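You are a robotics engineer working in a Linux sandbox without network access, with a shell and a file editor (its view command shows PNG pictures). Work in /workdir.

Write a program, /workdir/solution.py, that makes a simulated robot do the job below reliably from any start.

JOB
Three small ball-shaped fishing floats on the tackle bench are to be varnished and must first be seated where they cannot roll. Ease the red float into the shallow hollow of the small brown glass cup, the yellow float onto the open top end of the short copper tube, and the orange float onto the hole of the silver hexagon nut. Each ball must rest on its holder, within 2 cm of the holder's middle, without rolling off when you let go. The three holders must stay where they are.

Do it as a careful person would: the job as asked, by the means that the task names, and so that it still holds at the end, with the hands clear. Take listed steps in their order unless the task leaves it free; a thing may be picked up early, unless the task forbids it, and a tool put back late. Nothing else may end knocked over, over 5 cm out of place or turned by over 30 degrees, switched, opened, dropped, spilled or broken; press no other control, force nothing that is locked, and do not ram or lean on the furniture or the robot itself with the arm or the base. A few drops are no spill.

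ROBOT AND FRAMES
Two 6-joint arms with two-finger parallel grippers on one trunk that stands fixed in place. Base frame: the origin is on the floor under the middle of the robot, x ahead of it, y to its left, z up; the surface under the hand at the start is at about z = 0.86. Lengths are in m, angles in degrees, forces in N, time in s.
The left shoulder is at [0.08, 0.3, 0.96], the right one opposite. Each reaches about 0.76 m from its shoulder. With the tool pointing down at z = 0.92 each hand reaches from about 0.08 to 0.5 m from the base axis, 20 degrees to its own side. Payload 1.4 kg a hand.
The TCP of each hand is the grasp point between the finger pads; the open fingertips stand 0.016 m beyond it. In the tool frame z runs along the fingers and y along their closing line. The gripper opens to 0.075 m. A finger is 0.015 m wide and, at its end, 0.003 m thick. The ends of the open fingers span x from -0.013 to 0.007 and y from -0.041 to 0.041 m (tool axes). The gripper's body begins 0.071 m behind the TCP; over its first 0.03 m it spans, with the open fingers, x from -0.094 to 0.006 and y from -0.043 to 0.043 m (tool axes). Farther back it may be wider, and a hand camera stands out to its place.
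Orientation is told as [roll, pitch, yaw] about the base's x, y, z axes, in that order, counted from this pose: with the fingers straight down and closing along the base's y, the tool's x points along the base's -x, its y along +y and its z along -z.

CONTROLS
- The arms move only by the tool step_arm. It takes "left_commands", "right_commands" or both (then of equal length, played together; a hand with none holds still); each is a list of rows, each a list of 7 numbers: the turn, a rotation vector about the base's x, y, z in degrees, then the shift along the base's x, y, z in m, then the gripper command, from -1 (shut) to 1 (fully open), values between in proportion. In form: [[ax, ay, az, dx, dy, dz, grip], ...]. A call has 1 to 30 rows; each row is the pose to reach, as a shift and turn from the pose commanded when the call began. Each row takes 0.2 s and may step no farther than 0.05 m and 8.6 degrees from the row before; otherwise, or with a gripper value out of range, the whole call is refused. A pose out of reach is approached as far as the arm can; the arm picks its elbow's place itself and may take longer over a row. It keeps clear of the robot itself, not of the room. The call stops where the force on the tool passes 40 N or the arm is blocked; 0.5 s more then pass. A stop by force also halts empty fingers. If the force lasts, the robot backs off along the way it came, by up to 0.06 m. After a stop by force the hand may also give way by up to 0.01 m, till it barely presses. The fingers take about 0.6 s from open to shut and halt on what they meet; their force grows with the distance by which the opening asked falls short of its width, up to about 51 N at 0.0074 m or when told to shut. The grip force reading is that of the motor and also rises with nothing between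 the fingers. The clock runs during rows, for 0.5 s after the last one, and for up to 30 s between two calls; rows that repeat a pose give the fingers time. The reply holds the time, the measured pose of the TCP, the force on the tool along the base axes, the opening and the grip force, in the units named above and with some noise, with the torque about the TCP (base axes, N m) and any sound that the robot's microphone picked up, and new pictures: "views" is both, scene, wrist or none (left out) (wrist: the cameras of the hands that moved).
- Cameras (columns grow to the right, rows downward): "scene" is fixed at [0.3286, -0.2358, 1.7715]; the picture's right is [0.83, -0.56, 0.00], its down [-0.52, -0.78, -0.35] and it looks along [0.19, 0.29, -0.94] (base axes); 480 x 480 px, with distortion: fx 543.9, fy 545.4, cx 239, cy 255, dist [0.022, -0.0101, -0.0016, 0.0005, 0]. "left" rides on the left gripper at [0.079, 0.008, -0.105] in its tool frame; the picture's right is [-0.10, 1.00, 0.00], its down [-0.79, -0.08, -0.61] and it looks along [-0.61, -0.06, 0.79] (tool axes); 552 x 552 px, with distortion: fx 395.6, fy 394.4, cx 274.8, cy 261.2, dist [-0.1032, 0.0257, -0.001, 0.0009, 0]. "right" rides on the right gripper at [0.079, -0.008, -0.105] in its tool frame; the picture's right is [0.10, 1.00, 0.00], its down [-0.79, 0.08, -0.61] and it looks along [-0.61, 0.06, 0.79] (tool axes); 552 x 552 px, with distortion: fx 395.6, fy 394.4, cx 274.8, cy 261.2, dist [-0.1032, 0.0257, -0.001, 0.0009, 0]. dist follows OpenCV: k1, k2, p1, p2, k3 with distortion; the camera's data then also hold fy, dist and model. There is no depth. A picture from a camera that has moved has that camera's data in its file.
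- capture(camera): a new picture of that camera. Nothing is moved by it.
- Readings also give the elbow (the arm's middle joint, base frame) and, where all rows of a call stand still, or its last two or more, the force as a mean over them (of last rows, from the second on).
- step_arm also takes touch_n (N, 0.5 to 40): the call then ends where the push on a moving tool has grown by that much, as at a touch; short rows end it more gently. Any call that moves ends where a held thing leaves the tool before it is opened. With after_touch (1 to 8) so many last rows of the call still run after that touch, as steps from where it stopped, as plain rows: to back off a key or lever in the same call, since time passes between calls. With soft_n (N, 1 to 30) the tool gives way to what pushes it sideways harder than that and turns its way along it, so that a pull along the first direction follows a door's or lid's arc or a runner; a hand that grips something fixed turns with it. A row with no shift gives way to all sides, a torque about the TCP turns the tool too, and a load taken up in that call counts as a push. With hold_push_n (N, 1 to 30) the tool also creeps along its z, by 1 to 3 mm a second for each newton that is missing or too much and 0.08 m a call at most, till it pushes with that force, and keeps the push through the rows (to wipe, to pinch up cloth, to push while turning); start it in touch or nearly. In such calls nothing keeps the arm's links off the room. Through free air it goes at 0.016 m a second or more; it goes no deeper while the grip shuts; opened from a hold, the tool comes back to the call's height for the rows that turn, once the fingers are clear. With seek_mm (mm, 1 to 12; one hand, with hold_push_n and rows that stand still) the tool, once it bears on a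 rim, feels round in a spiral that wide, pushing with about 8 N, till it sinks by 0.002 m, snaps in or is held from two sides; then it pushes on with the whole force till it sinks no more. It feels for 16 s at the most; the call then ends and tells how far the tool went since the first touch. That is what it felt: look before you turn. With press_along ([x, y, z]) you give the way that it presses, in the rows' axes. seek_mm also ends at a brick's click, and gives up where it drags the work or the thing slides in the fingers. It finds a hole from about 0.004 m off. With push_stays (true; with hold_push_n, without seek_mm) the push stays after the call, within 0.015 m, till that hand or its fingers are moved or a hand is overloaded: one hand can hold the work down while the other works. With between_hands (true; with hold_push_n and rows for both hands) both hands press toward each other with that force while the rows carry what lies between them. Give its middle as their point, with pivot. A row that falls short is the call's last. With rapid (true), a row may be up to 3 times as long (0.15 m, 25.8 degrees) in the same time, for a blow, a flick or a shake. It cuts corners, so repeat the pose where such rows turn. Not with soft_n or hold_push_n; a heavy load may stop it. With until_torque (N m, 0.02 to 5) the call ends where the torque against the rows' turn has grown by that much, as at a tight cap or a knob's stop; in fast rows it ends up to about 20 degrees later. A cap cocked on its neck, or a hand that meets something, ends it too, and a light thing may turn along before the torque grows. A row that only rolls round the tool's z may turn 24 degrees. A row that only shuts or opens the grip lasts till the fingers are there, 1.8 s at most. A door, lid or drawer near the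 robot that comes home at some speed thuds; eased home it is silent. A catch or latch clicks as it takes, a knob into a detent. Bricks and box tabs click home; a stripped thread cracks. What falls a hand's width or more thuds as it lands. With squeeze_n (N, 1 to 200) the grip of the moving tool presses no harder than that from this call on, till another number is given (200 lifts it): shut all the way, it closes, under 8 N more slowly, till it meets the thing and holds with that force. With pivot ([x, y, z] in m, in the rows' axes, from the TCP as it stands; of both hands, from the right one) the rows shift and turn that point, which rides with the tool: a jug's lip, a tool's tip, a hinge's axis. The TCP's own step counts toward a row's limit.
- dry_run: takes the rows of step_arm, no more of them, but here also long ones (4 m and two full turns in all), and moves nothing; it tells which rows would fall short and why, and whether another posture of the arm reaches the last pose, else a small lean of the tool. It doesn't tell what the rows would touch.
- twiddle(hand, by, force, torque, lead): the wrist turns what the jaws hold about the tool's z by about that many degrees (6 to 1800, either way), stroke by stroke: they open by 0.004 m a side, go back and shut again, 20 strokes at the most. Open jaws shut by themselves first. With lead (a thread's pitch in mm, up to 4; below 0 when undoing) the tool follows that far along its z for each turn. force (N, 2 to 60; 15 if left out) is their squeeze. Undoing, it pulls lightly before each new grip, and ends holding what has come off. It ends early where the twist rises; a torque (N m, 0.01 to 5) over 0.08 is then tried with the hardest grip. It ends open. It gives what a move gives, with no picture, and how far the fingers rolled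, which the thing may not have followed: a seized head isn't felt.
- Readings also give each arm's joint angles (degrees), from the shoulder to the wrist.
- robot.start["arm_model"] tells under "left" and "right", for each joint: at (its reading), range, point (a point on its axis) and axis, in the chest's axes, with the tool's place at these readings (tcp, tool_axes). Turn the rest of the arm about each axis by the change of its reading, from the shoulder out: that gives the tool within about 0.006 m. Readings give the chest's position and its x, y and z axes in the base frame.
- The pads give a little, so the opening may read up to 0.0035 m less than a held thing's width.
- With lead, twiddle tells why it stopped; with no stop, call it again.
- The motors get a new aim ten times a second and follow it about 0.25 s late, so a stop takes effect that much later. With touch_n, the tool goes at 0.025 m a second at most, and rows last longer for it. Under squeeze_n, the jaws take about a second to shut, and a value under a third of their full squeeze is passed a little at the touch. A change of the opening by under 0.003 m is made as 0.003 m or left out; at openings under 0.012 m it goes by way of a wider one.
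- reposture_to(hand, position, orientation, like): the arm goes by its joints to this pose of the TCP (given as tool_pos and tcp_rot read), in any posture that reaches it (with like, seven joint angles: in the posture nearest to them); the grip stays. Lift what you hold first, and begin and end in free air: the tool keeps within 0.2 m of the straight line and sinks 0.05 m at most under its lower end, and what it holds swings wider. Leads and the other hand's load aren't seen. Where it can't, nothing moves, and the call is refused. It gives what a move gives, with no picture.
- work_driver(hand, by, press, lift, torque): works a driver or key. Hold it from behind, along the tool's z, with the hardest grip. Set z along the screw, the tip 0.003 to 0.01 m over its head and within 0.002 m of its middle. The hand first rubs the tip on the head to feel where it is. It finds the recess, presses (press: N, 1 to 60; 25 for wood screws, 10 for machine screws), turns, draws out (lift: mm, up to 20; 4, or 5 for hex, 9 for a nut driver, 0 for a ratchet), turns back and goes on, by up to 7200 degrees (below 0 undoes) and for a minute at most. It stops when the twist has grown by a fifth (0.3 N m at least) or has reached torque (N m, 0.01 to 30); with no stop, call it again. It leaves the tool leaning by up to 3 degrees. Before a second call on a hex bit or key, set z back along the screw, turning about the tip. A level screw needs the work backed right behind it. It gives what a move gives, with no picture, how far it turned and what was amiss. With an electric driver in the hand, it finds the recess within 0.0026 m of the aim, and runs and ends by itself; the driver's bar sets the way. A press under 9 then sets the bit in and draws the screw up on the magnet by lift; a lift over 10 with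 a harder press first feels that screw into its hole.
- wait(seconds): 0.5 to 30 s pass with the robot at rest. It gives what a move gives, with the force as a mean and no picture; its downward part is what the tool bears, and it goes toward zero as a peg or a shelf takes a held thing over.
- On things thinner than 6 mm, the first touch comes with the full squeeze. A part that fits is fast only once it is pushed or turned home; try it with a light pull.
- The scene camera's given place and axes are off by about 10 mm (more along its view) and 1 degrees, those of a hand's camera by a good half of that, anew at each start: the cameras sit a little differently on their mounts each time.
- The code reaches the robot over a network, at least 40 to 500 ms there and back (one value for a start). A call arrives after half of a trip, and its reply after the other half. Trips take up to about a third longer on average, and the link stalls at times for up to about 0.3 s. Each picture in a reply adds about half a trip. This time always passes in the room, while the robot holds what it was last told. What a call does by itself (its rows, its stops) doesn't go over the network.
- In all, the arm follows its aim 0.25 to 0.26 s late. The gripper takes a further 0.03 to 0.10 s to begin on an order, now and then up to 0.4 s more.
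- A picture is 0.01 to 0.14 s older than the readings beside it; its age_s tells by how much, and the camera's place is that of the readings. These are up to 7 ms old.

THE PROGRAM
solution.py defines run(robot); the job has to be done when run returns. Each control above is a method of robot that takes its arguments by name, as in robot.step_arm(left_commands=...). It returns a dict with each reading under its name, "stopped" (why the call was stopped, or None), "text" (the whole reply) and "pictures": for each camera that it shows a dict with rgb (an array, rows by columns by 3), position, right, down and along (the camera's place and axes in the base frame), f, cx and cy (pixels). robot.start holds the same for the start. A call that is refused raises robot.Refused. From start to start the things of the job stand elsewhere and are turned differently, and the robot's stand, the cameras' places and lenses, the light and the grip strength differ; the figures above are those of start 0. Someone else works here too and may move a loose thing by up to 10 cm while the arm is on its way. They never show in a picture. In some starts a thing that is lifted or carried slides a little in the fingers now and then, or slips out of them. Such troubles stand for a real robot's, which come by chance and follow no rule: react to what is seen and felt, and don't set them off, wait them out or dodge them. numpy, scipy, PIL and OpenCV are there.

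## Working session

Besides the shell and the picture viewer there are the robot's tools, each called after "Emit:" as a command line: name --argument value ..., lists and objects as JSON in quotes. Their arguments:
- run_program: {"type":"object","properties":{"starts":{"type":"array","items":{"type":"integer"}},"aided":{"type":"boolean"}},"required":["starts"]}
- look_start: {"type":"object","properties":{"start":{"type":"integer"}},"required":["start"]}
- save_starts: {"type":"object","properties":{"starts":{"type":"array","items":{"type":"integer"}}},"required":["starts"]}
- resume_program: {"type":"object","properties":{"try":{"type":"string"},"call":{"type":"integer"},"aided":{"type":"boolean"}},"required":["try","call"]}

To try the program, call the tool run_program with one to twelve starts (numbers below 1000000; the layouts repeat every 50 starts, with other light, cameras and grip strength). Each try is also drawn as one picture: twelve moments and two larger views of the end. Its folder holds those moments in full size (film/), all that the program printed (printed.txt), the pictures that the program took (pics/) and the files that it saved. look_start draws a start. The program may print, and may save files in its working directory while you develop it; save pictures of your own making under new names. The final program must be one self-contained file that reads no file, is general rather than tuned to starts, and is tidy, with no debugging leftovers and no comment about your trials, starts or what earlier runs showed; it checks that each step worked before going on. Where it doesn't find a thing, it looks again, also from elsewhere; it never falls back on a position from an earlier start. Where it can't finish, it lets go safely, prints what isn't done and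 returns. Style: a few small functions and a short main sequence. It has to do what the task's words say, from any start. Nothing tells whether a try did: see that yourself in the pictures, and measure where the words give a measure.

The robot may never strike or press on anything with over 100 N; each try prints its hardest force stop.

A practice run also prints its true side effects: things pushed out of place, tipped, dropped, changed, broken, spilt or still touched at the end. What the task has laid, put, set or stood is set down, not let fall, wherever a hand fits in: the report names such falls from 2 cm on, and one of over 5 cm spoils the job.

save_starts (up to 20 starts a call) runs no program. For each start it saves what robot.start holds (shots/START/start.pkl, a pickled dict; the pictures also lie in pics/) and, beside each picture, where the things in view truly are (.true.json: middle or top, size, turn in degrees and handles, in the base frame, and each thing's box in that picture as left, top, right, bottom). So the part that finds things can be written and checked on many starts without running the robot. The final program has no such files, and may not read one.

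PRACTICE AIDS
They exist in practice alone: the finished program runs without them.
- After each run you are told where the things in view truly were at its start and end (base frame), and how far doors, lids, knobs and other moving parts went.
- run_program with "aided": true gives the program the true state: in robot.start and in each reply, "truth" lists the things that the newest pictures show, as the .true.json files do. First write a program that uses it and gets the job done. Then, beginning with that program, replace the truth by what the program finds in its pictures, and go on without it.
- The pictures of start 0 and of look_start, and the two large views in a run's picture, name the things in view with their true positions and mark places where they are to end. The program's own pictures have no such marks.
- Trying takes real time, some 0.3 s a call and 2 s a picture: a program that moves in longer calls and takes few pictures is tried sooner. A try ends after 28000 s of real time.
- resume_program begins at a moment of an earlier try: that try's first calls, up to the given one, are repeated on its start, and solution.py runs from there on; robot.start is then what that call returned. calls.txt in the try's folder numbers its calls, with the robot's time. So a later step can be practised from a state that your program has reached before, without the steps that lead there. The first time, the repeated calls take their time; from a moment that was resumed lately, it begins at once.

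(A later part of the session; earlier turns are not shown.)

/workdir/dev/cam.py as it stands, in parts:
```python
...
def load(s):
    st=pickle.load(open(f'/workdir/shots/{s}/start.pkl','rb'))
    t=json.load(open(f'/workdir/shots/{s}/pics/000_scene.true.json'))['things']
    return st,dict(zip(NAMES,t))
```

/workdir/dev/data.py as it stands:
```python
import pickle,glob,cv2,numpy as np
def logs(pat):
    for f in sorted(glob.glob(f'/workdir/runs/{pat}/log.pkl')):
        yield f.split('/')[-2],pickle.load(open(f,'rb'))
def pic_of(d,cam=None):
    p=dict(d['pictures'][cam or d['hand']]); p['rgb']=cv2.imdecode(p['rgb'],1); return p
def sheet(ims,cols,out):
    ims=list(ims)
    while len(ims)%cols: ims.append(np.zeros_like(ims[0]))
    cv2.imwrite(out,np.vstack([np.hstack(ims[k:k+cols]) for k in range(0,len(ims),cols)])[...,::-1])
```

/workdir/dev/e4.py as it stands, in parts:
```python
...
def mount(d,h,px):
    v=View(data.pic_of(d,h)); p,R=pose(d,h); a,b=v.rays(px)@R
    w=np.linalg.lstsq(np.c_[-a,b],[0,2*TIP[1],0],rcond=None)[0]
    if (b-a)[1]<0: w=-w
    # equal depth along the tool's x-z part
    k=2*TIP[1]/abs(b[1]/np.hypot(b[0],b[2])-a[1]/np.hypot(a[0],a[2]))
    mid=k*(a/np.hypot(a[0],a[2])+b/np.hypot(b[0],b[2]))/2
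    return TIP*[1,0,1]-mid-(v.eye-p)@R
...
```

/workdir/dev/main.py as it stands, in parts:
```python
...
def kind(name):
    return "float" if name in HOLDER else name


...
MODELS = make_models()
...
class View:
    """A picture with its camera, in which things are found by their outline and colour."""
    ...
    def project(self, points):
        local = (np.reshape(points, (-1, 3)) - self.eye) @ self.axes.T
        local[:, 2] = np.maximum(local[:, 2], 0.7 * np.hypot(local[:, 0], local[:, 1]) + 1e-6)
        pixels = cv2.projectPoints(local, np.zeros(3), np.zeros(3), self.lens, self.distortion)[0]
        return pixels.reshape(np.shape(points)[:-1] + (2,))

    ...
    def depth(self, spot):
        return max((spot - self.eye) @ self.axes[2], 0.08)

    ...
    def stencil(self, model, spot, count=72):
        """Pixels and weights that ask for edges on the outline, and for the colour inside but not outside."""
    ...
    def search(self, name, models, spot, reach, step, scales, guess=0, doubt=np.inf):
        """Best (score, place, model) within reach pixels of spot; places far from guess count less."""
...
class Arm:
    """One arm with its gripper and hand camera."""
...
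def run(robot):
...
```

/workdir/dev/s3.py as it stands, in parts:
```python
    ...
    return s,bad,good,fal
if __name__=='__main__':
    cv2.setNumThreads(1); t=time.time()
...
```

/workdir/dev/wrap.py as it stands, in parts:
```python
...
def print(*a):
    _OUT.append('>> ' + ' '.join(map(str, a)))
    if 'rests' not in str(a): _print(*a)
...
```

```bash
cd /workdir && python - <<'E'
import pickle
L=pickle.load(open('runs/012_start3/log.pkl','rb'))
print(L[7][1].keys())
for t in L[7][1]['truth']: print(t)
E
```

```text
dict_keys(['stopped', 'text', 'time_s', 'left_tool_pos', 'left_tcp_rot', 'left_wrist_force', 'left_moment', 'left_grip_width', 'left_grasp_force', 'left_joint angles', 'left_elbow', 'right_tool_pos', 'right_tcp_rot', 'right_wrist_force', 'right_moment', 'right_grip_width', 'right_grasp_force', 'right_joint angles', 'right_elbow', "right joints allow a turn about the tool's z of", 'chest position', 'chest axes', 'truth', 'pictures', 'hand'])
{'name': 'bobber', 'centre': [0.451, 0.014, 0.876], 'size': [0.032, 0.032, 0.032], 'yaw': 16.0, 'tilt': 0, 'foot_top_z': [0.86, 0.892]}
{'name': 'copper coupler', 'centre': [0.707, 0.195, 0.877], 'size': [0.024, 0.024, 0.034], 'yaw': -59.0, 'tilt': 0, 'foot_top_z': [0.86, 0.894]}
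{'name': 'bobber', 'centre': [0.57, 0.056, 0.876], 'size': [0.032, 0.032, 0.032], 'yaw': -122.0, 'tilt': 0, 'foot_top_z': [0.86, 0.892]}
{'name': 'caster cup', 'centre': [0.664, -0.086, 0.866], 'size': [0.04, 0.04, 0.012], 'yaw': 159.0, 'tilt': 0, 'foot_top_z': [0.86, 0.872]}
{'name': 'bobber', 'centre': [0.575, -0.142, 0.876], 'size': [0.032, 0.032, 0.032], 'yaw': -61.0, 'tilt': 0, 'foot_top_z': [0.86, 0.892]}
{'name': 'hex nut', 'centre': [0.697, -0.171, 0.865], 'size': [0.024, 0.021, 0.01], 'yaw': -23.0, 'tilt': 0, 'foot_top_z': [0.86, 0.87]}
{'name': 'sanding block', 'centre': [0.52, 0.486, 0.875], 'size': [0.11, 0.062, 0.03], 'yaw': 90.0, 'tilt': 0, 'foot_top_z': [0.86, 0.89]}
{'name': 'paint brush', 'centre': [0.48, 0.266, 0.868], 'size': [0.22, 0.051, 0.017], 'yaw': 90.0, 'tilt': 0, 'foot_top_z': [0.86, 0.877], 'handles': [[0.48, 0.202, 0.868]]}
{'name': 'charger switch', 'centre': [0.8, 0.01, 0.879], 'handles': [[0.791, 0.01, 0.875]], 'moves': 'turns', 'axis': [0.0, 1.0, 0.0], 'pivot': [0.815, 0.01, 0.886], 'now': -0.0, 'shut_open': [0.0, 50.0]}
{'name': 'right top tackle chest drawer', 'centre': [0.664, -0.109, 0.703], 'handles': [[0.429, -0.108, 0.725]], 'moves': 'slides', 'axis': [-1.0, 0.0, 0.0], 'now': 0.0, 'shut_open': [0.0, 0.385]}
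{'name': 'reel spool', 'centre': [0.52, 0.64, 0.878], 'size': [0.058, 0.058, 0.036], 'yaw': -90.0, 'tilt': 0, 'foot_top_z': [0.86, 0.896]}
{'name': 'varnish tin', 'centre': [0.73, -0.274, 0.895], 'size': [0.09, 0.088, 0.07], 'yaw': 0.0, 'tilt': 0, 'foot_top_z': [0.86, 0.93]}
{'name': 'reel cloth', 'centre': [0.52, -0.36, 0.86], 'corners': [[0.606, -0.257, 0.86], [0.427, -0.263, 0.86], [0.434, -0.463, 0.86], [0.613, -0.457, 0.86]], 'top_z': 0.86, 'own_corners': [[0.613, -0.457, 0.86], [0.606, -0.257, 0.86], [0.427, -0.263, 0.86], [0.434, -0.463, 0.86]], 'lies_open': 1.0}
{'name': 'reel spool', 'centre': [0.52, 0.73, 0.878], 'size': [0.058, 0.058, 0.036], 'yaw': -90.0, 'tilt': 0, 'foot_top_z': [0.86, 0.896]}
{'name': 'battery pack', 'centre': [0.87, -0.19, 0.905], 'size': [0.056, 0.042, 0.09], 'yaw': 0.0, 'tilt': 0, 'foot_top_z': [0.86, 0.95]}
{'name': 'spooler crank', 'centre': [0.72, 0.366, 0.977], 'handles': [[0.72, 0.357, 0.997]], 'moves': 'turns', 'axis': [0.0, 0.0, -1.0], 'pivot': [0.72, 0.395, 0.922], 'now': 0.0, 'shut_open': [0.0, 360.0]}
```

```bash
cd /workdir && cat > dev/tr.py <<'E'
import pickle,sys,numpy as np
L=pickle.load(open(f'/workdir/runs/{sys.argv[1]}/log.pkl','rb'))
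a,b=int(sys.argv[2]),int(sys.argv[3])
for i,(tag,d) in enumerate(L):
    if a<=i<=b:
        h=d.get('hand')
        s=[(t['name'][:3],t['centre'],t.get('tilt')) for t in d.get('truth',[]) if t['name'] in('bobber',)+tuple(sys.argv[4:])]
        print(i,round(d['time_s'],1),tag.split('/')[-2:],h and d[h+'_tool_pos'],h and d[h+'_tcp_rot'],h and d[h+'_joint angles'],s)
E
python dev/tr.py 012_start3 30 38 "copper coupler"; ls runs/012_start3/film runs/012_start3/pics | head -70 | tr '\n' ' '
```

```text
30 88.0 ['stand_off', 'move'] [0.6085, 0.2019, 1.0032] [0.0, -49.3, -10.2] [10.1, 29.9, 0.0, 72.8, 28.0, 89.9, -0.1] [('bob', [0.61, 0.199, 0.988], 14), ('cop', [0.707, 0.195, 0.877], 0), ('bob', [0.671, -0.084, 0.888], 0), ('bob', [0.575, -0.142, 0.876], 0)]
31 90.8 ['close_in', 'move'] [0.652, 0.204, 0.9882] [-0.1, -49.3, -9.4] [9.2, 41.5, 0.0, 57.7, 31.5, 89.7, -0.1] [('bob', [0.653, 0.201, 0.972], 14), ('cop', [0.707, 0.195, 0.877], 0), ('bob', [0.671, -0.084, 0.888], 0), ('bob', [0.575, -0.142, 0.876], 0)]
32 93.5 ['close_in', 'move'] [0.6823, 0.1991, 0.9624] [-0.1, -49.4, -9.3] [9.2, 51.1, 0.0, 46.6, 32.8, 89.7, -0.1] [('bob', [0.684, 0.196, 0.946], 14), ('cop', [0.707, 0.195, 0.877], 0), ('bob', [0.671, -0.084, 0.888], 0), ('bob', [0.575, -0.142, 0.876], 0)]
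33 95.7 ['close_in', 'move'] [0.6961, 0.1965, 0.9414] [-0.1, -49.3, -9.3] [9.2, 56.4, 0.0, 41.6, 32.7, 89.8, -0.1] [('bob', [0.697, 0.194, 0.925], 14), ('cop', [0.707, 0.195, 0.877], 0), ('bob', [0.671, -0.084, 0.888], 0), ('bob', [0.575, -0.142, 0.876], 0)]
34 98.1 ['close_in', 'move'] [0.71, 0.1946, 0.9318] [-0.1, -49.8, -9.3] [9.2, 62.6, 0.0, 32.2, 35.4, 89.7, -0.1] [('bob', [0.71, 0.191, 0.915], 14), ('cop', [0.707, 0.195, 0.877], 0), ('bob', [0.671, -0.084, 0.888], 0), ('bob', [0.575, -0.142, 0.876], 0)]
35 101.7 ['set_fingers', 'move'] [0.7101, 0.1935, 0.9351] [-0.1, -50.0, -9.4] [9.3, 62.5, 0.0, 31.9, 35.6, 89.8, -0.1] [('bob', [0.763, 0.1, 0.875], 90), ('cop', [0.707, 0.195, 0.877], 0), ('bob', [0.671, -0.084, 0.888], 0), ('bob', [0.575, -0.142, 0.876], 0)]
36 103.6 ['rise', 'move'] [0.7087, 0.1946, 0.9574] [-0.2, -51.5, -9.3] [9.1, 60.3, 0.0, 31.9, 36.2, 89.7, -0.1] [('bob', [0.763, 0.1, 0.875], 90), ('cop', [0.707, 0.195, 0.877], 0), ('bob', [0.671, -0.084, 0.888], 0), ('bob', [0.575, -0.142, 0.876], 0)]
37 107.0 ['park', 'move'] [0.2949, 0.4344, 1.0031] [0.0, -11.5, 29.9] [-29.8, -1.1, 0.0, 99.6, 70.0, 90.1, 0.1] [('bob', [0.763, 0.1, 0.875], 90), ('cop', [0.707, 0.195, 0.877], 0), ('bob', [0.671, -0.084, 0.888], 0), ('bob', [0.575, -0.142, 0.876], 0)]
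runs/012_start3/film: 00_0s.png 01_18s.png 02_31s.png 03_51s.png 04_68s.png 05_82s.png 06_102s.png 07_108s.png 08_121s.png 09_139s.png 10_159s.png 11_177s.png  runs/012_start3/pics: 000_left.json 000_left.png 000_right.json 000_right.png 000_scene.json 000_scene.png 001_left.json 001_left.png 002_left.json 002_left.png 003_right.json 003_right.png 005_right.json 005_right.png 006_scene.json 006_scene.png 007_right.json 007_right.png 009_right.json 009_right.png 010_right.json 010_right.png 012_right.json 012_right.png 013_right.json 013_right.png 014_right.json 014_right.png 019_right.json 019_right.png 020_right.json 020_right.png 022_right.json 022_right.png 023_right.json 023_right.png 024_right.json 024_right.png 030_scene.json 030_scene.png 031_left.json 031_left.png 033_left.json 033_left.png 034_left.json 034_left.png 036_left.json 036_left.png 037_left.json 037_left.png 041_left.json 041_left.png 043_left.json 043_left.png 044_left.json Traceback (most recent call last):
  File "/workdir/dev/tr.py", line 8, in <module>
    print(i,round(d['time_s'],1),tag.split('/')[-2:],h and d[h+'_tool_pos'],h and d[h+'_tcp_rot'],h and d[h+'_joint angles'],s)
                  ~^^^^^^^^^^
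KeyError: 'time_s'
```

```bash
cd /workdir && cp dev/main.py dev/main_v1.py && cat > dev/p1.py <<'E'
# placement breakdown from out.txt + log (no replay)
import sys,glob,pickle,numpy as np
from scipy.spatial.transform import Rotation as R
np.set_printoptions(precision=1,suppress=True,linewidth=200)
H={'cup':('caster cup',.888),'tube':('copper coupler',.910),'nut':('hex nut',.886)}
rows=[]
for pat in sys.argv[1:]:
  for f in sorted(glob.glob(f'/workdir/runs/{pat}/log.pkl')):
    L=pickle.load(open(f,'rb')); name=f.split('/')[-2]
    T0={t['name']:np.array(t['centre']) for t in L[0][1]['truth'] if 'centre' in t}
    for tag,d in L:
        for t in d.get('truth',[]):
            if 'centre' in t: T0.setdefault(t['name'],np.array(t['centre']))
    for i,(tag,d) in enumerate(L):
        if 'seat_float/let_go' in tag:
            h=d['hand']; p=L[i-1][1]; tcp=np.array(p[h+'_tool_pos'])
            hol=min(H,key=lambda k:np.linalg.norm((T0[H[k][0]]-tcp)[:2])); c=T0[H[hol][0]].copy(); c[2]=H[hol][1]
            ax=R.from_euler('xyz',p[h+'_tcp_rot'],degrees=True).as_matrix()@np.diag([-1,1,-1.])
            o=ax[:,2]*[1,1,0]; o/=np.linalg.norm(o); B=np.array([o,np.cross([0,0,1],o),[0,0,1]])
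            def bob(d):
                b=[t for t in d['truth'] if t['name']=='bobber']
                t=min(b,key=lambda t:np.linalg.norm(np.array(t['centre'])-c)); return B@(np.array(t['centre'])-c)*1000,t['tilt']
            a,ta=bob(p); b,tb=bob(d)
            a0,_=bob(L[i-2][1])
            print(name,h[0],hol.ljust(4),'lean %.0f'%np.degrees(np.arccos(-ax[2,2])),'pre',a0,'held',a,'tilt',ta,'creep',B@(np.array(d[h+'_tool_pos'])-tcp)*1000,'end',b,tb)
E
python dev/p1.py '011_*' '012_*'; python - <<'E'
import pickle
L=pickle.load(open('/workdir/runs/012_start3/log.pkl','rb'))
print(L[12][1]['text'])
import glob
s=pickle.load(open(glob.glob('/workdir/shots/0/start.pkl')[0],'rb'))
for j in s['arm_model']['left']['joints'] if 'joints' in s['arm_model']['left'] else [s['arm_model']['left']]: print(j)
E
```

```text
011_start0 l cup  lean 35 pre [-10.1   3.2  18. ] held [-2.5  3.3  2. ] tilt 1 creep [-0.1  0.2  0.4] end [-1.2  2.7  0. ] 0
011_start0 l tube lean 35 pre [-8.8  3.5 19. ] held [-2.7  3.6  2. ] tilt 4 creep [-0.1 -0.1 -0.1] end [-1.7  3.8  0. ] 0
011_start0 r nut  lean 35 pre [-12.3  -1.1  18. ] held [-0.2 -1.   5. ] tilt 2 creep [ 2.  -0.   1.4] end [0. 0. 0.] 0
012_start1 l cup  lean 37 pre [-8.9  4.2 15. ] held [-0.4  4.1  2. ] tilt 2 creep [-0.1  1.   0. ] end [-0.1  3.2  0. ] 0
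012_start1 l tube lean 39 pre [-12.1   3.8  17. ] held [-2.1  4.   1. ] tilt 0 creep [-0.3  1.4 -0.2] end [-2.1  4.   0. ] 0
012_start1 r nut  lean 35 pre [-13.9   1.4  17. ] held [3.1 1.8 5. ] tilt 1 creep [ 0.7 -0.1  0.5] end [ 51.5   6.5 -11. ] 90
012_start1 r nut  lean 43 pre [-16.5   0.5  21. ] held [-4.   0.9  6. ] tilt 87 creep [2.1 0.1 1.3] end [ 2.2 -0.  -1. ] 90
012_start12 l cup  lean 44 pre [-14.4  -0.3  17. ] held [3.3 2.3 6. ] tilt 2 creep [-0.2  1.   0.4] end [ 8.4 -1.5  0. ] 0
012_start12 l tube lean 45 pre [-7.3 -0.1 18. ] held [0. 0. 1.] tilt 3 creep [ 0.1 -0.5  0.4] end [1.  0.3 0. ] 0
012_start12 r nut  lean 54 pre [-8.4  3.4 18. ] held [4.  3.1 2. ] tilt 9 creep [ 0.1 -0.1  0.3] end [4.9 2.8 0. ] 0
012_start2 r cup  lean 35 pre [-14.4  -5.8  16. ] held [-1.7 -1.5  3. ] tilt 3 creep [0.7 0.4 0.5] end [-1.2 -2.8  0. ] 0
012_start2 l tube lean 35 pre [-19.2  -0.8  15. ] held [-5.9 -1.2  0. ] tilt 0 creep [-0.2 -0.6  0.2] end [-5.9 -1.2  0. ] 0
012_start2 r nut  lean 39 pre [-7.6 -2.6 17. ] held [ 0.4 -3.1  2. ] tilt 4 creep [1.9 0.1 1.2] end [-0.6 -2.9  0. ] 0
012_start3 r cup  lean 46 pre [-14.    1.1  11. ] held [5.4 2.2 4. ] tilt 5 creep [-0.4  1.   0.3] end [7.2 0.9 0. ] 0
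012_start3 l tube lean 50 pre [-9.7 -2.6 15. ] held [ 3.6 -3.5  5. ] tilt 14 creep [ 0.3 -1.1  3.3] end [ 70.8 -84.5 -35. ] 90
012_start3 r nut  lean 48 pre [-14.9   1.7  14. ] held [3.1 0.4 1. ] tilt 5 creep [0.  0.6 0.3] end [4.1 0.3 0. ] 0
012_start4 l cup  lean 42 pre [-12.6   3.   13. ] held [6.8 2.1 2. ] tilt 4 creep [ 0.3  0.8 -0.8] end [6.4 4.1 0. ] 0
012_start4 l tube lean 35 pre [-10.4   0.1  17. ] held [1.  0.3 0. ] tilt 1 creep [-0.1 -1.   0. ] end [1.  0.3 0. ] 0
012_start4 l nut  lean 35 pre [-8.6  0.3 18. ] held [-1.4  0.3  1. ] tilt 1 creep [ 1.  -0.3  0.2] end [-1.4  0.3  0. ] 0
012_start5 l cup  lean 44 pre [-16.8   2.9  22. ] held [-3.2  3.2  8. ] tilt 1 creep [ 0.9 -0.2  0.8] end [ 0.3 -0.9  0. ] 0
012_start5 l tube lean 36 pre [-5.   0.8 20. ] held [4.9 2.2 1. ] tilt 2 creep [ 0.  -0.2  0. ] end [4.9 2.2 0. ] 0
012_start5 r nut  lean 35 pre [-10.1   4.9  15. ] held [-1.8  4.7  0. ] tilt 0 creep [-0.1  0.4  0.4] end [-1.8  4.7  0. ] 0
012_start6 r cup  lean 42 pre [-6.   3.1 12. ] held [5.  0.9 1. ] tilt 2 creep [-0.1  0.2 -1.2] end [5.  0.9 0. ] 0
012_start6 l tube lean 41 pre [-9.9  4.4 11. ] held [-3.8  4.4  0. ] tilt 2 creep [ 0.9 -0.3  0.6] end [-3.6  3.4  0. ] 0
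012_start6 r nut  lean 37 pre [-8.6  3.4 13. ] held [-4.6  2.8  0. ] tilt 89 creep [ 1.3 -0.  -1.2] end [-4.6  2.8 -1. ] 90
012_start7 l cup  lean 33 pre [-8.4 -3.3 17. ] held [-0.7 -3.5  1. ] tilt 1 creep [-0.1 -0.3  0.3] end [-0.4 -4.5  0. ] 0
012_start7 l tube lean 37 pre [-10.   -1.3  19. ] held [-1.9 -0.5  2. ] tilt 2 creep [ 0.2 -1.1  0.3] end [-1.  -0.2  0. ] 0
012_start7 r nut  lean 32 pre [-10.4  -2.9  16. ] held [1.1 0.9 2. ] tilt 1 creep [0.7 0.5 0.5] end [1.1 0.9 0. ] 0
time_s: 36.3
left_tool_pos: [0.2914, 0.4322, 0.9941]
left_tcp_rot: [0.4, -10.4, 30.1]
left_wrist_force: [2.7, 1.0, 2.1]
left_mean force: [2.93, 1.39, 1.68]
left_moment: [0.02, 0.07, 0.07]
left_grip_width: 0.075
left_grasp_force: 0.1
left_joint angles: [-29.5, -1.1, 0.0, 101.6, 69.1, 90.5, 0.5]
left_elbow: [0.073, 0.307, 1.224]
right_tool_pos: [0.57, 0.0515, 0.8823]
right_tcp_rot: [-0.1, -42.8, 45.7]
right_wrist_force: [-1.7, -1.0, 0.8]
right_mean force: [-3.02, -2.38, 0.44]
right_moment: [-0.08, -0.02, 0.05]
right_grip_width: 0.0301
right_grasp_force: 9.7
right_joint angles: [33.0, 56.1, 0.0, 51.7, 30.1, 81.6, -9.4]
right_elbow: [0.2609, -0.17, 1.107]
right joints allow a turn about the tool's z of: [130.0, -110.0]
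chest position: [-0.0, -0.0, 0.96]
chest axes: [[1.0, 0.0, 0.0], [0.0, 1.0, 0.0], [0.0, 0.0, 1.0]]
{'at': [0.31, 26.61, 0.0, 93.15, 60.11, 90.38, -0.39], 'range': [[-148.0, 173.0], [-88.0, 118.0], [0.0, 0.0], [2.0, 175.0], [-88.0, 88.0], [2.0, 178.0], [-118.0, 118.0]], 'point': [[0.06, 0.3, -0.0409], [0.08, 0.2999, 0.0], [0.08, 0.2999, 0.0], [0.1982, 0.2992, 0.236], [0.4407, 0.2979, 0.1665], [0.4804, 0.2977, 0.0926], [0.441, 0.2982, 0.0572]], 'axis': [[0.0, 0.0, -1.0], [0.0055, 1.0, 0.0], [0.0, 0.0, 0.0], [0.0055, 1.0, 0.0], [0.0055, 1.0, 0.0], [1.0, -0.0055, 0.0024], [-0.0024, -0.0065, 1.0]], 'slides': [False, False, False, False, False, False, False], 'tcp': [0.3973, 0.2995, -0.0739], 'tool_axes': [[-0.9999, 0.0123, -0.0023], [0.0122, 0.9999, 0.0066], [0.0024, 0.0065, -1.0]]}
```

```bash
cd /workdir && cat > dev/replay.py <<'E'
import pickle,glob,cv2,numpy as np,importlib.util
class End(BaseException): pass
class Fake:
    class Refused(Exception): pass
    def __init__(s,L): s.L=[x for x in L if 'time_s' in x[1] or x[1].get('pictures')]; s.i=0; s.start=s.rep(); s.cmds={}
    def rep(s):
        d=dict(s.L[s.i][1]); d['pictures']={c:dict(p,rgb=cv2.imdecode(p['rgb'],1)) for c,p in d['pictures'].items()}; return d
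    def nxt(s,**kw):
        s.i+=1
        if s.i>=len(s.L): raise End
        s.cmds[s.i]=kw
        return s.rep()
    step_arm=capture=nxt
def load(path):
    sp=importlib.util.spec_from_file_location('m',path); m=importlib.util.module_from_spec(sp); sp.loader.exec_module(m); return m
E
cat > dev/p2.py <<'E'
import sys; sys.path.insert(0,'/workdir/dev')
from replay import *
from multiprocessing import Pool
def one(f):
    m=load('/workdir/dev/main_v1.py'); L=pickle.load(open(f,'rb')); r=Fake(L); rec=[]
    m.print=lambda *a:None
    mv=m.Arm.move
    def move(a,tcp,*x,**k):
        rec.append(('move',r.i+1,a.hand,np.array(tcp),a.hold.copy(),a.colour,a.mount.copy())); return mv(a,tcp,*x,**k)
    m.Arm.move=move
    lo=m.View.locate
    def locate(v,n,g,d):
        o=lo(v,n,g,d); rec.append(('loc',r.i,n,o[0],o[1],v.eye.copy(),np.array(g),d)); return o
    m.View.locate=locate
    try: m.run(r)
    except End: pass
    pickle.dump(rec,open(f.replace('log.pkl','rec.pkl'),'wb'))
if __name__=='__main__':
    Pool(2).map(one,[f for p in sys.argv[1:] for f in sorted(glob.glob(f'/workdir/runs/{p}/log.pkl'))])
E
export OMP_NUM_THREADS=1 OPENBLAS_NUM_THREADS=1; time python dev/p2.py '011_*' '012_*'
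cat > dev/p3.py <<'E'
import sys,glob,pickle,numpy as np
from scipy.spatial.transform import Rotation as R
np.set_printoptions(precision=1,suppress=True,linewidth=220,formatter={'float':lambda v:'%5.1f'%v})
H={'cup':('caster cup',.872),'tube':('copper coupler',.894),'nut':('hex nut',.870)}
A=[]
for pat in sys.argv[1:]:
  for f in sorted(glob.glob(f'/workdir/runs/{pat}/log.pkl')):
    L=pickle.load(open(f,'rb')); name=f.split('/')[-2]; rec=pickle.load(open(f.replace('log','rec'),'rb'))
    T0={}
    for tag,d in L:
        for t in d.get('truth',[]):
            if 'centre' in t: T0.setdefault(t['name'],np.array(t['centre']))
    for i,(tag,d) in enumerate(L):
        if 'seat_float/let_go' in tag:
            h=d['hand']; P=lambda k:np.array(L[k][1][h+'_tool_pos'])
            AX=lambda k:R.from_euler('xyz',L[k][1][h+'_tcp_rot'],degrees=True).as_matrix()@np.diag([-1,1,-1.])
            mv=[x for x in rec if x[0]=='move' and x[1]==i-1][0]
            locs=[x for x in rec if x[0]=='loc' and x[1]==i-2]
            hol=locs[0][2]; c=T0[H[hol][0]].copy(); c[2]=H[hol][1]
            o=AX(i-1)[:,2]*[1,1,0]; o/=np.linalg.norm(o); B=np.array([o,np.cross([0,0,1],o),[0,0,1]])*1000
            bob=lambda k:min((np.array(t['centre']) for t in L[k][1]['truth'] if t['name']=='bobber'),key=lambda p:np.linalg.norm(p-c))
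            held=P(i-2)+AX(i-2)@mv[4]
            perc=B@((held-locs[0][4])-(bob(i-2)-c)); raw=B@((locs[1][4]-locs[0][4])-(bob(i-2)-c))
            ctl=B@(P(i-1)+AX(i-1)@mv[4]-(mv[3]+AX(i-2)@mv[4]))
            rd=B@((bob(i-1)-bob(i-2))-(P(i-1)+AX(i-1)@mv[4]-held))
            j=np.array(L[i-1][1][h+'_joint angles'])-L[i-2][1][h+'_joint angles']
            print(name[4:].ljust(8),hol.ljust(4),'perc',perc,'raw',raw,'ctl',ctl,'true-read',rd,'dj',j[[0,1,3,4]])
            A.append(np.r_[perc,raw,ctl,rd])
A=np.array(A); print(A.mean(0)); print(A.std(0))
E
python dev/p3.py '011_*' '012_*'
```

```text
start0   cup  perc [  1.0  -0.8  -1.2] raw [  2.1  -0.9  -1.6] ctl [ -1.3   1.2  -0.4] true-read [ -0.2   1.3   0.2] dj [  0.1   3.2  -2.2  -0.4]
start0   tube perc [  0.3  -0.7  -1.1] raw [  0.3  -0.7  -1.1] ctl [ -2.7   2.0  -0.0] true-read [  0.3   0.9  -0.1] dj [  0.1   2.2   0.1  -1.8]
start0   nut  perc [  0.6   0.8  -2.8] raw [  1.1   0.8  -3.0] ctl [  0.1  -0.1   1.6] true-read [  0.4  -0.1  -0.4] dj [  0.1   3.5  -3.4  -0.3]
start1   cup  perc [ -1.5  -0.3   0.9] raw [ -1.1  -0.3   0.8] ctl [ -1.7   2.4   1.7] true-read [ -0.2   1.4   0.2] dj [  0.2   3.4  -3.3   0.0]
start1   tube perc [  2.0  -0.2  -0.2] raw [  1.2  -0.1  -0.0] ctl [ -0.2   1.0   0.1] true-read [  0.1   2.8  -0.3] dj [  0.3   4.0  -3.7   0.2]
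start1   nut  perc [ -0.3  -0.2  -1.6] raw [ -2.1  -0.2  -0.9] ctl [  3.1   0.1   2.5] true-read [ -0.2   1.5  -0.1] dj [ -0.1   4.5  -4.9  -0.4]
start1   nut  perc [  3.9  -0.7  -4.6] raw [  5.4  -0.7  -5.0] ctl [  0.2  -0.4   0.6] true-read [ -0.3   0.6  -0.2] dj [  0.0   3.7  -2.8  -1.0]
start12  cup  perc [  0.7  -0.1  -2.1] raw [ -1.7   0.0  -1.6] ctl [  3.2   1.7   2.5] true-read [  0.7   0.5   0.4] dj [  0.1   4.6  -5.5  -0.1]
start12  tube perc [ -2.1  -0.3  -1.6] raw [ -1.3  -0.3  -1.7] ctl [ -2.0  -0.4  -1.6] true-read [ -0.1   0.2   0.0] dj [  0.0   3.3  -2.4  -0.2]
start12  nut  perc [ -4.7  -1.7  -0.9] raw [ -5.6  -1.8  -0.9] ctl [  0.1   0.9   1.6] true-read [ -0.8   0.4  -1.5] dj [ -0.1   5.4  -6.8   1.3]
start2   cup  perc [  2.0   0.2  -2.2] raw [  1.4   0.1  -2.0] ctl [ -0.1  -0.5  -0.2] true-read [  0.5  -0.8   0.0] dj [  0.6   3.6  -2.9  -0.5]
start2   tube perc [  5.9  -0.4   0.4] raw [  6.7  -0.5   0.2] ctl [  0.0  -0.3   0.1] true-read [ -0.0  -1.3  -0.7] dj [ -0.2   3.8  -2.6  -1.2]
start2   nut  perc [ -0.8  -1.8  -0.9] raw [  1.0  -1.7  -1.5] ctl [ -0.8  -1.7   0.5] true-read [  0.4  -3.2  -0.5] dj [  0.3   3.4  -3.0   0.0]
start3   cup  perc [ -1.1   0.1   0.5] raw [  0.4   0.2   0.2] ctl [  3.7   1.7   3.6] true-read [  0.5   0.7  -0.0] dj [ -0.3   6.5 -10.1   2.6]
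start3   tube perc [ -2.5   1.1  -0.6] raw [ -3.7   1.2  -0.4] ctl [  1.9  -1.1   3.8] true-read [ -0.8  -1.2  -0.4] dj [  0.0   6.2  -9.4   2.7]
start3   nut  perc [ -0.4  -0.6   0.2] raw [ -0.9  -0.6   0.2] ctl [  2.9   0.1   0.8] true-read [ -0.2  -0.3  -0.6] dj [ -0.1   6.6  -9.3   2.1]
start4   cup  perc [ -2.9  -0.4   0.1] raw [ -4.4  -0.3   0.6] ctl [  3.1   1.8   1.6] true-read [  0.7  -0.1  -0.4] dj [  0.0   5.9  -8.1   1.4]
start4   tube perc [ -1.0   0.1  -0.5] raw [ -2.4   0.1   0.1] ctl [ -0.2   0.4  -0.7] true-read [  0.1  -0.1  -0.8] dj [  0.0   3.3  -1.3  -1.8]
start4   nut  perc [ -1.5   1.1  -1.0] raw [ -1.7   1.1  -0.9] ctl [ -2.5   0.7  -0.9] true-read [ -0.3   0.7  -0.1] dj [  0.1   3.1  -1.5  -1.0]
start5   cup  perc [  4.3  -2.8  -5.3] raw [  2.3  -2.6  -4.9] ctl [  1.2   0.3   1.3] true-read [ -0.0   0.1   0.4] dj [  0.0   3.8  -2.3  -1.6]
start5   tube perc [ -3.9  -1.2  -0.1] raw [ -4.7  -1.2   0.2] ctl [  0.5   0.5  -0.8] true-read [  0.5   0.4   0.7] dj [ -0.1   3.1   1.1  -4.4]
start5   nut  perc [  0.6  -2.3   0.5] raw [ -0.1  -2.3   0.7] ctl [ -1.7   1.2  -0.3] true-read [  0.5   1.1  -0.2] dj [ -0.1   3.2  -2.6  -0.1]
start6   cup  perc [ -5.1  -0.2   4.8] raw [ -7.1  -0.3   5.3] ctl [  0.4   0.7   3.9] true-read [ -0.5   0.0   0.9] dj [ -0.7   3.4  -3.5  -0.1]
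start6   tube perc [  3.0  -1.4   1.3] raw [  3.0  -1.4   1.3] ctl [ -1.5   2.2   0.9] true-read [  0.7   0.8  -0.6] dj [  0.0   2.3  -1.9   0.0]
start6   nut  perc [  2.2  -0.1   2.8] raw [  4.0   0.0   2.2] ctl [ -3.3   2.0   0.8] true-read [  0.9   0.7   1.0] dj [ -0.2   2.0  -0.6  -0.8]
start7   cup  perc [ -1.5   0.8  -0.2] raw [ -2.3   0.9   0.1] ctl [ -2.3  -1.2   0.3] true-read [ -0.0  -1.4  -0.5] dj [ -0.1   3.1  -1.9  -0.6]
start7   tube perc [  0.0   0.0  -1.1] raw [ -0.8   0.0  -0.9] ctl [ -1.7   0.3   0.4] true-read [ -0.2  -0.8  -0.5] dj [ -0.2   3.4  -2.6  -0.4]
start7   nut  perc [ -0.6   0.7  -0.3] raw [ -1.0   0.6  -0.1] ctl [  0.3   1.3   0.6] true-read [  0.2   0.3   0.1] dj [  0.4   3.3  -2.4  -0.9]
[ -0.1  -0.4  -0.6  -0.4  -0.4  -0.5  -0.0   0.6   0.9   0.1   0.2  -0.1]
[  2.6   1.0   1.9   3.1   0.9   1.9   1.9   1.1   1.4   0.4   1.1   0.5]
real	2m36.944s
user	4m51.872s
sys	0m2.290s
```

```bash
cd /workdir && python - <<'E'
import sys,glob,pickle,numpy as np
np.set_printoptions(precision=1,suppress=True,linewidth=220,formatter={'float':lambda v:'%5.1f'%v})
for f in sorted(glob.glob('/workdir/runs/012_start[1-3]/log.pkl')):
    L=[x for x in pickle.load(open(f,'rb')) if 'time_s' in x[1]]
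    for i,(tag,d) in enumerate(L[1:-1],1):
        h=d['hand']; n=L[i+1][1]
        if n['hand']!=h or 'set_fingers' in L[i+1][0]:
            print(f[-14:-8],i,L[i+1][0][-40:] if n['hand']==h else 'rest',h,'dp',(np.array(n[h+'_tool_pos'])-d[h+'_tool_pos'])*1000,'dj',(np.array(n[h+'_joint angles'])-d[h+'_joint angles'])[[0,1,3,4,5,6]],'F',d[h+'_wrist_force'],n[h+'_wrist_force'],n.get(h+'_mean force'))
E
grep -A22 "seat_float/stand_off" runs/012_start5/out.txt | head -16 | cut -c1-120;  grep -A22 "seat_float/stand_off" runs/012_start6/out.txt | head -16| cut -c1-120
```

```text
start1 2 rest left dp [  0.0   0.0   0.0] dj [  0.0   0.0   0.0   0.0   0.0   0.0] F [-0.7, -1.4, -1.7] [-0.1, -0.7, -1.5] None
start1 4 rest right dp [  0.1  -0.1   0.0] dj [  0.0   0.0   0.0   0.0   0.0   0.0] F [5.8, -2.9, 2.2] [2.5, 0.0, 1.0] None
start1 9 transfer/pick_up/set_fingers/move left dp [  3.3  -1.2   1.6] dj [  0.0   0.1  -0.3  -0.5   0.3   0.2] F [-3.2, 2.0, -0.6] [-1.0, 0.8, -0.3] [-2.4, 1.69, 0.1]
start1 16 nsfer/seat_float/let_go/set_fingers/move left dp [  0.3   1.0   0.0] dj [ -0.1   0.0   0.0   0.0   0.0   0.0] F [1.3, 0.2, 1.3] [-2.3, 0.7, -0.4] [-2.41, 1.18, -0.47]
start1 24 transfer/pick_up/set_fingers/move left dp [  3.0  -1.6   2.4] dj [  0.0   0.3  -0.7  -0.1   0.0   0.2] F [-4.3, 2.7, -0.3] [-1.2, -0.3, 1.6] [-1.42, 0.67, 0.78]
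start1 31 nsfer/seat_float/let_go/set_fingers/move left dp [ -0.3   1.4  -0.2] dj [ -0.2  -0.1   0.1   0.0   0.0   0.0] F [-1.4, 0.7, 0.0] [-0.4, 0.0, 0.1] [-0.35, 0.04, 0.02]
start1 34 rest left dp [  0.0   0.0   0.0] dj [  0.0   0.0   0.0   0.0   0.0   0.0] F [2.2, 1.0, 1.3] [2.8, 2.2, 1.0] None
start1 39 transfer/pick_up/set_fingers/move right dp [  2.3   0.5   0.5] dj [  0.1   0.3  -0.3  -0.2   0.3   0.0] F [-3.7, -2.2, 1.0] [-4.0, -1.2, 0.1] [-3.62, -1.55, -0.32]
start1 46 nsfer/seat_float/let_go/set_fingers/move right dp [  0.7   0.2   0.5] dj [ -0.1   0.1  -0.3   0.2  -0.1   0.0] F [-7.7, -3.6, -1.3] [-6.8, -3.4, -1.4] [-7.61, -3.97, -1.41]
start1 54 transfer/pick_up/set_fingers/move right dp [  4.8   3.1  -0.8] dj [  0.0   0.9  -1.1  -0.7  -0.3   0.0] F [-8.0, -5.2, -0.3] [2.7, 1.4, 1.2] [-2.21, -0.65, 0.22]
start1 61 nsfer/seat_float/let_go/set_fingers/move right dp [  1.8   1.0   1.3] dj [  0.0   0.0   0.0  -0.5   0.0   0.1] F [-5.2, -2.5, -0.8] [-3.0, -1.0, 0.6] [-3.04, -1.49, 0.19]
start2 2 rest left dp [  0.0   0.1   0.0] dj [  0.0   0.0  -0.1   0.0   0.0  -0.1] F [2.6, -0.5, 1.1] [2.0, 0.9, 2.3] None
start2 10 transfer/pick_up/set_fingers/move right dp [  3.4   2.2   1.2] dj [  0.1   0.3  -0.5  -0.5   0.0   0.1] F [-5.2, -3.4, -0.5] [1.8, 1.2, 1.6] [-0.27, -0.44, 0.61]
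start2 17 nsfer/seat_float/let_go/set_fingers/move right dp [  0.5   0.6   0.5] dj [  0.1   0.0   0.0  -0.3   0.3   0.2] F [-4.4, -3.0, -1.6] [-3.8, -2.5, 0.6] [-3.38, -1.92, -0.09]
start2 20 rest right dp [  0.0   0.0   0.0] dj [  0.0   0.0   0.0   0.0   0.0   0.0] F [-0.7, 0.3, -1.7] [-1.3, 1.1, -1.0] None
start2 26 transfer/pick_up/set_fingers/move left dp [  1.6  -2.4   1.4] dj [  0.1   0.1  -0.2  -0.5   0.1   0.0] F [-3.0, 4.0, 0.9] [-1.9, 2.8, 0.2] [-2.37, 2.62, 0.33]
start2 33 nsfer/seat_float/let_go/set_fingers/move left dp [ -0.3  -0.6   0.2] dj [  0.1  -0.1   0.1   0.0   0.1   0.0] F [-8.0, 0.7, -0.9] [-4.3, 0.4, 0.3] [-4.18, 0.91, -0.2]
start2 36 rest left dp [  0.0   0.0   0.0] dj [  0.0   0.0   0.1   0.0   0.0  -0.1] F [-3.1, -1.5, -4.2] [-1.1, -0.2, -2.8] None
start2 42 transfer/pick_up/set_fingers/move right dp [  0.5   0.2  -0.3] dj [  0.1   0.2  -0.2   0.0   0.2   0.3] F [-5.9, -2.3, 0.4] [-3.7, -0.9, -0.1] [-3.16, -1.35, -0.13]
start2 49 nsfer/seat_float/let_go/set_fingers/move right dp [  1.8   0.5   1.2] dj [  0.0  -0.1   0.1  -0.5   0.0   0.0] F [-7.6, -1.0, -1.4] [0.0, -0.4, 0.9] [-0.49, -0.49, 0.87]
start3 2 rest left dp [  0.1   0.0   0.0] dj [  0.0   0.0   0.0   0.0   0.0   0.0] F [3.1, 1.7, 2.2] [3.3, 1.5, 1.5] None
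start3 10 transfer/pick_up/set_fingers/move right dp [  1.3   0.8   1.1] dj [  0.1   0.4  -1.0   0.5   0.4   0.1] F [-9.6, -6.4, -1.4] [-1.7, -1.0, 0.8] [-3.02, -2.38, 0.44]
start3 17 nsfer/seat_float/let_go/set_fingers/move right dp [ -0.5   0.9   0.3] dj [  0.1  -0.2   0.2  -0.1   0.0   0.0] F [-6.2, -1.8, -0.5] [1.3, 0.4, 0.2] [2.54, 1.11, 0.32]
start3 20 rest right dp [  0.0  -0.1   0.0] dj [  0.0   0.0   0.0  -0.1   0.0   0.0] F [1.9, 0.7, -0.1] [1.7, -0.8, -0.7] None
start3 25 transfer/pick_up/set_fingers/move left dp [  2.2  -2.3   1.2] dj [  0.1   0.4  -0.7   0.1   0.1   0.0] F [-3.5, 3.2, -0.4] [-0.9, 1.2, 0.3] [-2.14, 1.76, 0.12]
start3 32 nsfer/seat_float/let_go/set_fingers/move left dp [  0.1  -1.1   3.3] dj [  0.1  -0.1  -0.3   0.2   0.1   0.0] F [-6.4, 0.1, -0.4] [-8.0, 1.1, -2.2] [-8.53, 1.23, -1.71]
start3 35 rest left dp [  0.0   0.0   0.0] dj [  0.0   0.0   0.0   0.0   0.0   0.0] F [1.7, 1.6, 3.0] [2.3, 1.0, 1.2] None
start3 40 transfer/pick_up/set_fingers/move right dp [  3.0   0.4   1.5] dj [  0.0   0.2  -0.4  -0.4   0.2  -0.1] F [-4.8, -1.0, -0.2] [-1.1, -0.5, 1.2] [-1.78, -0.65, 0.42]
start3 47 nsfer/seat_float/let_go/set_fingers/move right dp [ -0.1   0.6   0.3] dj [  0.1  -0.1   0.3  -0.2   0.0   0.0] F [-8.0, -1.5, 0.0] [2.0, 0.9, 0.5] [2.75, 0.76, 0.46]
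19 transfer/seat_float/stand_off/move left [0.484, 0.1641, 0.9759] w0.032 F[2.6, -2.2, 0.1] 
    locate cup 2.44 moved [ 1.4  9.9 20.8]
20 transfer/seat_float/close_in/move left [0.5094, 0.167, 0.9799] w0.032 F[-4.9, 1.0, -2.1] 
    locate cup 2.41 moved [ 2.8  1.5 -3.6]
    locate red 1.57 moved [-6.   1.3 -2.9]
    hold [ 2.2 -0.9  4.6]
21 transfer/seat_float/close_in/move left [0.5426, 0.1608, 0.9399] w0.032 F[-5.4, 1.0, -1.3] 
    locate cup 2.15 moved [-5.7  3.4 -1.1]
    locate red 1.39 moved [-4.4  2.2  0.6]
    hold [ 3.3 -0.4  3.6]
22 transfer/seat_float/close_in/move left [0.5557, 0.1576, 0.924] w0.032 F[-4.4, 0.8, -0.8] 
    locate cup 1.94 moved [-1.1  0.6 -1.4]
    locate red 1.40 moved [-2.9  0.6  0.6]
    hold [ 3.8 -0.9  2.8]
23 transfer/seat_float/close_in/move left [0.5687, 0.1535, 0.9096] w0.032 F[-5.5, 1.3, -1.1] 
24 transfer/seat_float/let_go/set_fingers/move left [0.5695, 0.153, 0.9104] w0.053 F[-4.1, 0.6, 0.1] 
14 transfer/seat_float/stand_off/move right [0.5472, -0.0919, 0.9795] w0.032 F[-2.6, -1.8, -2.9] 
    locate cup 2.83 moved [ -3.7   0.6 -11.6]
15 transfer/seat_float/close_in/move right [0.5646, -0.0894, 0.9581] w0.032 F[-0.4, 0.2, 2.8] 
    locate cup 2.73 moved [ 2.7 -2.4  0.5]
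    locate red 1.67 moved [-4.9  0.2 -1.6]
    hold [4.1 0.4 8.1]
16 transfer/seat_float/close_in/move right [0.5964, -0.0953, 0.9143] w0.032 F[-5.8, -1.6, -0.4] 
    locate cup 2.23 moved [ 5.1  2.  -0.8]
    locate red 1.66 moved [-2.2  0.1  0.8]
    hold [4.3 0.6 7.5]
17 transfer/seat_float/close_in/move right [0.6231, -0.0891, 0.9026] w0.032 F[-7.4, -4.0, -0.9] 
    locate cup 1.94 moved [ 0.3 -1.2  1.5]
    locate red 1.64 moved [-2.8 -0.3  0.8]
    hold [4.8 0.4 6.7]
18 transfer/seat_float/close_in/move right [0.6346, -0.0911, 0.8907] w0.032 F[-12.3, -4.9, -1.0] 
19 transfer/seat_float/let_go/set_fingers/move right [0.6345, -0.0909, 0.8895] w0.054 F[-6.4, -2.4, 0.4] 
```

```bash
cd /workdir && cat > dev/show.py <<'E'
# usage: show.py out.png main.py run:idx ... ; draws located models on crops
import sys; sys.path.insert(0,'/workdir/dev')
from replay import *
from data import sheet
m=load(sys.argv[2]); ims=[]
for a in sys.argv[3:]:
    run,idx=a.split(':'); idx=int(idx)
    L=pickle.load(open(f'/workdir/runs/{run}/log.pkl','rb')); rec=pickle.load(open(f'/workdir/runs/{run}/rec.pkl','rb'))
    d=L[idx][1]; p=dict(d['pictures'][d['hand']]); p['rgb']=cv2.imdecode(p['rgb'],1)
    v=m.View(p); locs=[x for x in rec if x[0]=='loc' and x[1]==idx]
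    S=2; im=cv2.resize(p['rgb'],None,fx=S,fy=S,interpolation=cv2.INTER_CUBIC); im=np.uint8(255*(im/255.)**.75); cs=[]
    for x in locs:
        v.eye=x[5]; name=x[2]
        _,_,model=v.search(name,m.MODELS[m.kind(name)][1],x[4],0.1,1,(1,))
        px,_=v.stencil(model,x[4]); cs.append(v.project(x[4]))
        for q in px[:72]: cv2.circle(im,tuple(int(c) for c in np.round(q*S+.5)),1,(0,255,255),-1)
    c=np.mean(cs,0)*S if cs else np.array([552,552]); x0,y0=np.clip(c-210,0,552*S-420).astype(int)
    im=im[y0:y0+420,x0:x0+420].copy(); cv2.putText(im,a[4:]+' '+' '.join('%.1f'%x[3] for x in locs),(5,15),0,.5,(255,255,255),1); ims.append(im)
sheet(ims,min(4,len(ims)),sys.argv[1])
E
python dev/show.py dev/a.png dev/main_v1.py 012_start5:20 012_start5:21 012_start5:22 012_start5:23 012_start6:15 012_start6:16 012_start6:17 012_start6:18 && echo ok
```

```text
ok
```

View /workdir/dev/a.png

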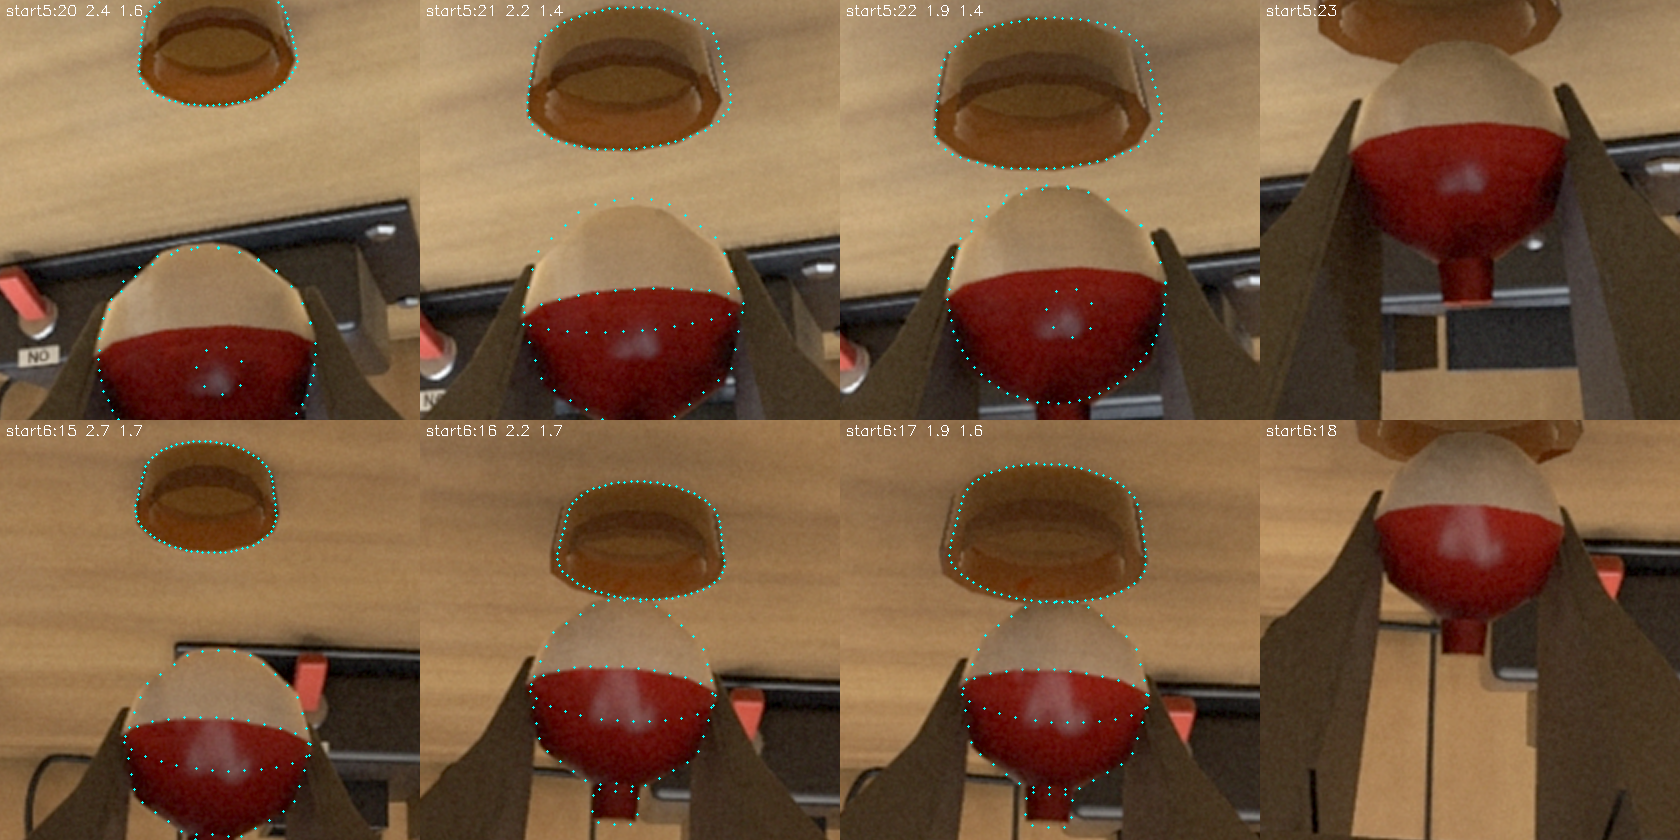

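```bash
cd /workdir && cat > dev/z1.py <<'E'
import sys; sys.path.insert(0,'/workdir/dev')
from replay import *
from data import sheet
m=load('/workdir/dev/main_v1.py'); ims=[]
def crop(run,name,doubt,k=0):
    L=pickle.load(open(f'/workdir/runs/{run}/log.pkl','rb')); rec=pickle.load(open(f'/workdir/runs/{run}/rec.pkl','rb'))
    x=[x for x in rec if x[0]=='loc' and x[2]==name and x[7]==doubt][k]
    d=L[x[1]][1]; p=dict(d['pictures'][d['hand']]); p['rgb']=cv2.imdecode(p['rgb'],1)
    v=m.View(p); v.eye=x[5]; c=v.project(x[4]-[0,0,.004 if name!='tube' else .012]); r=int(395*.028/v.depth(x[4]))
    im=cv2.getRectSubPix(p['rgb'],(2*r,2*r),tuple(map(float,c)))[::-1,::-1]
    im=cv2.resize(im,(380,380),interpolation=cv2.INTER_CUBIC); return np.uint8(255*(im/im.max())**.8)
for run in ['011_start0','012_start3','012_start7']:
    ims+=[crop(run,'cup',.018),crop(run,'tube',.018),crop(run,'red',.055),crop(run,'orange',.011)]
sheet(ims,4,'/workdir/dev/a.png')
E
python dev/z1.py && echo ok
```

```text
ok
```

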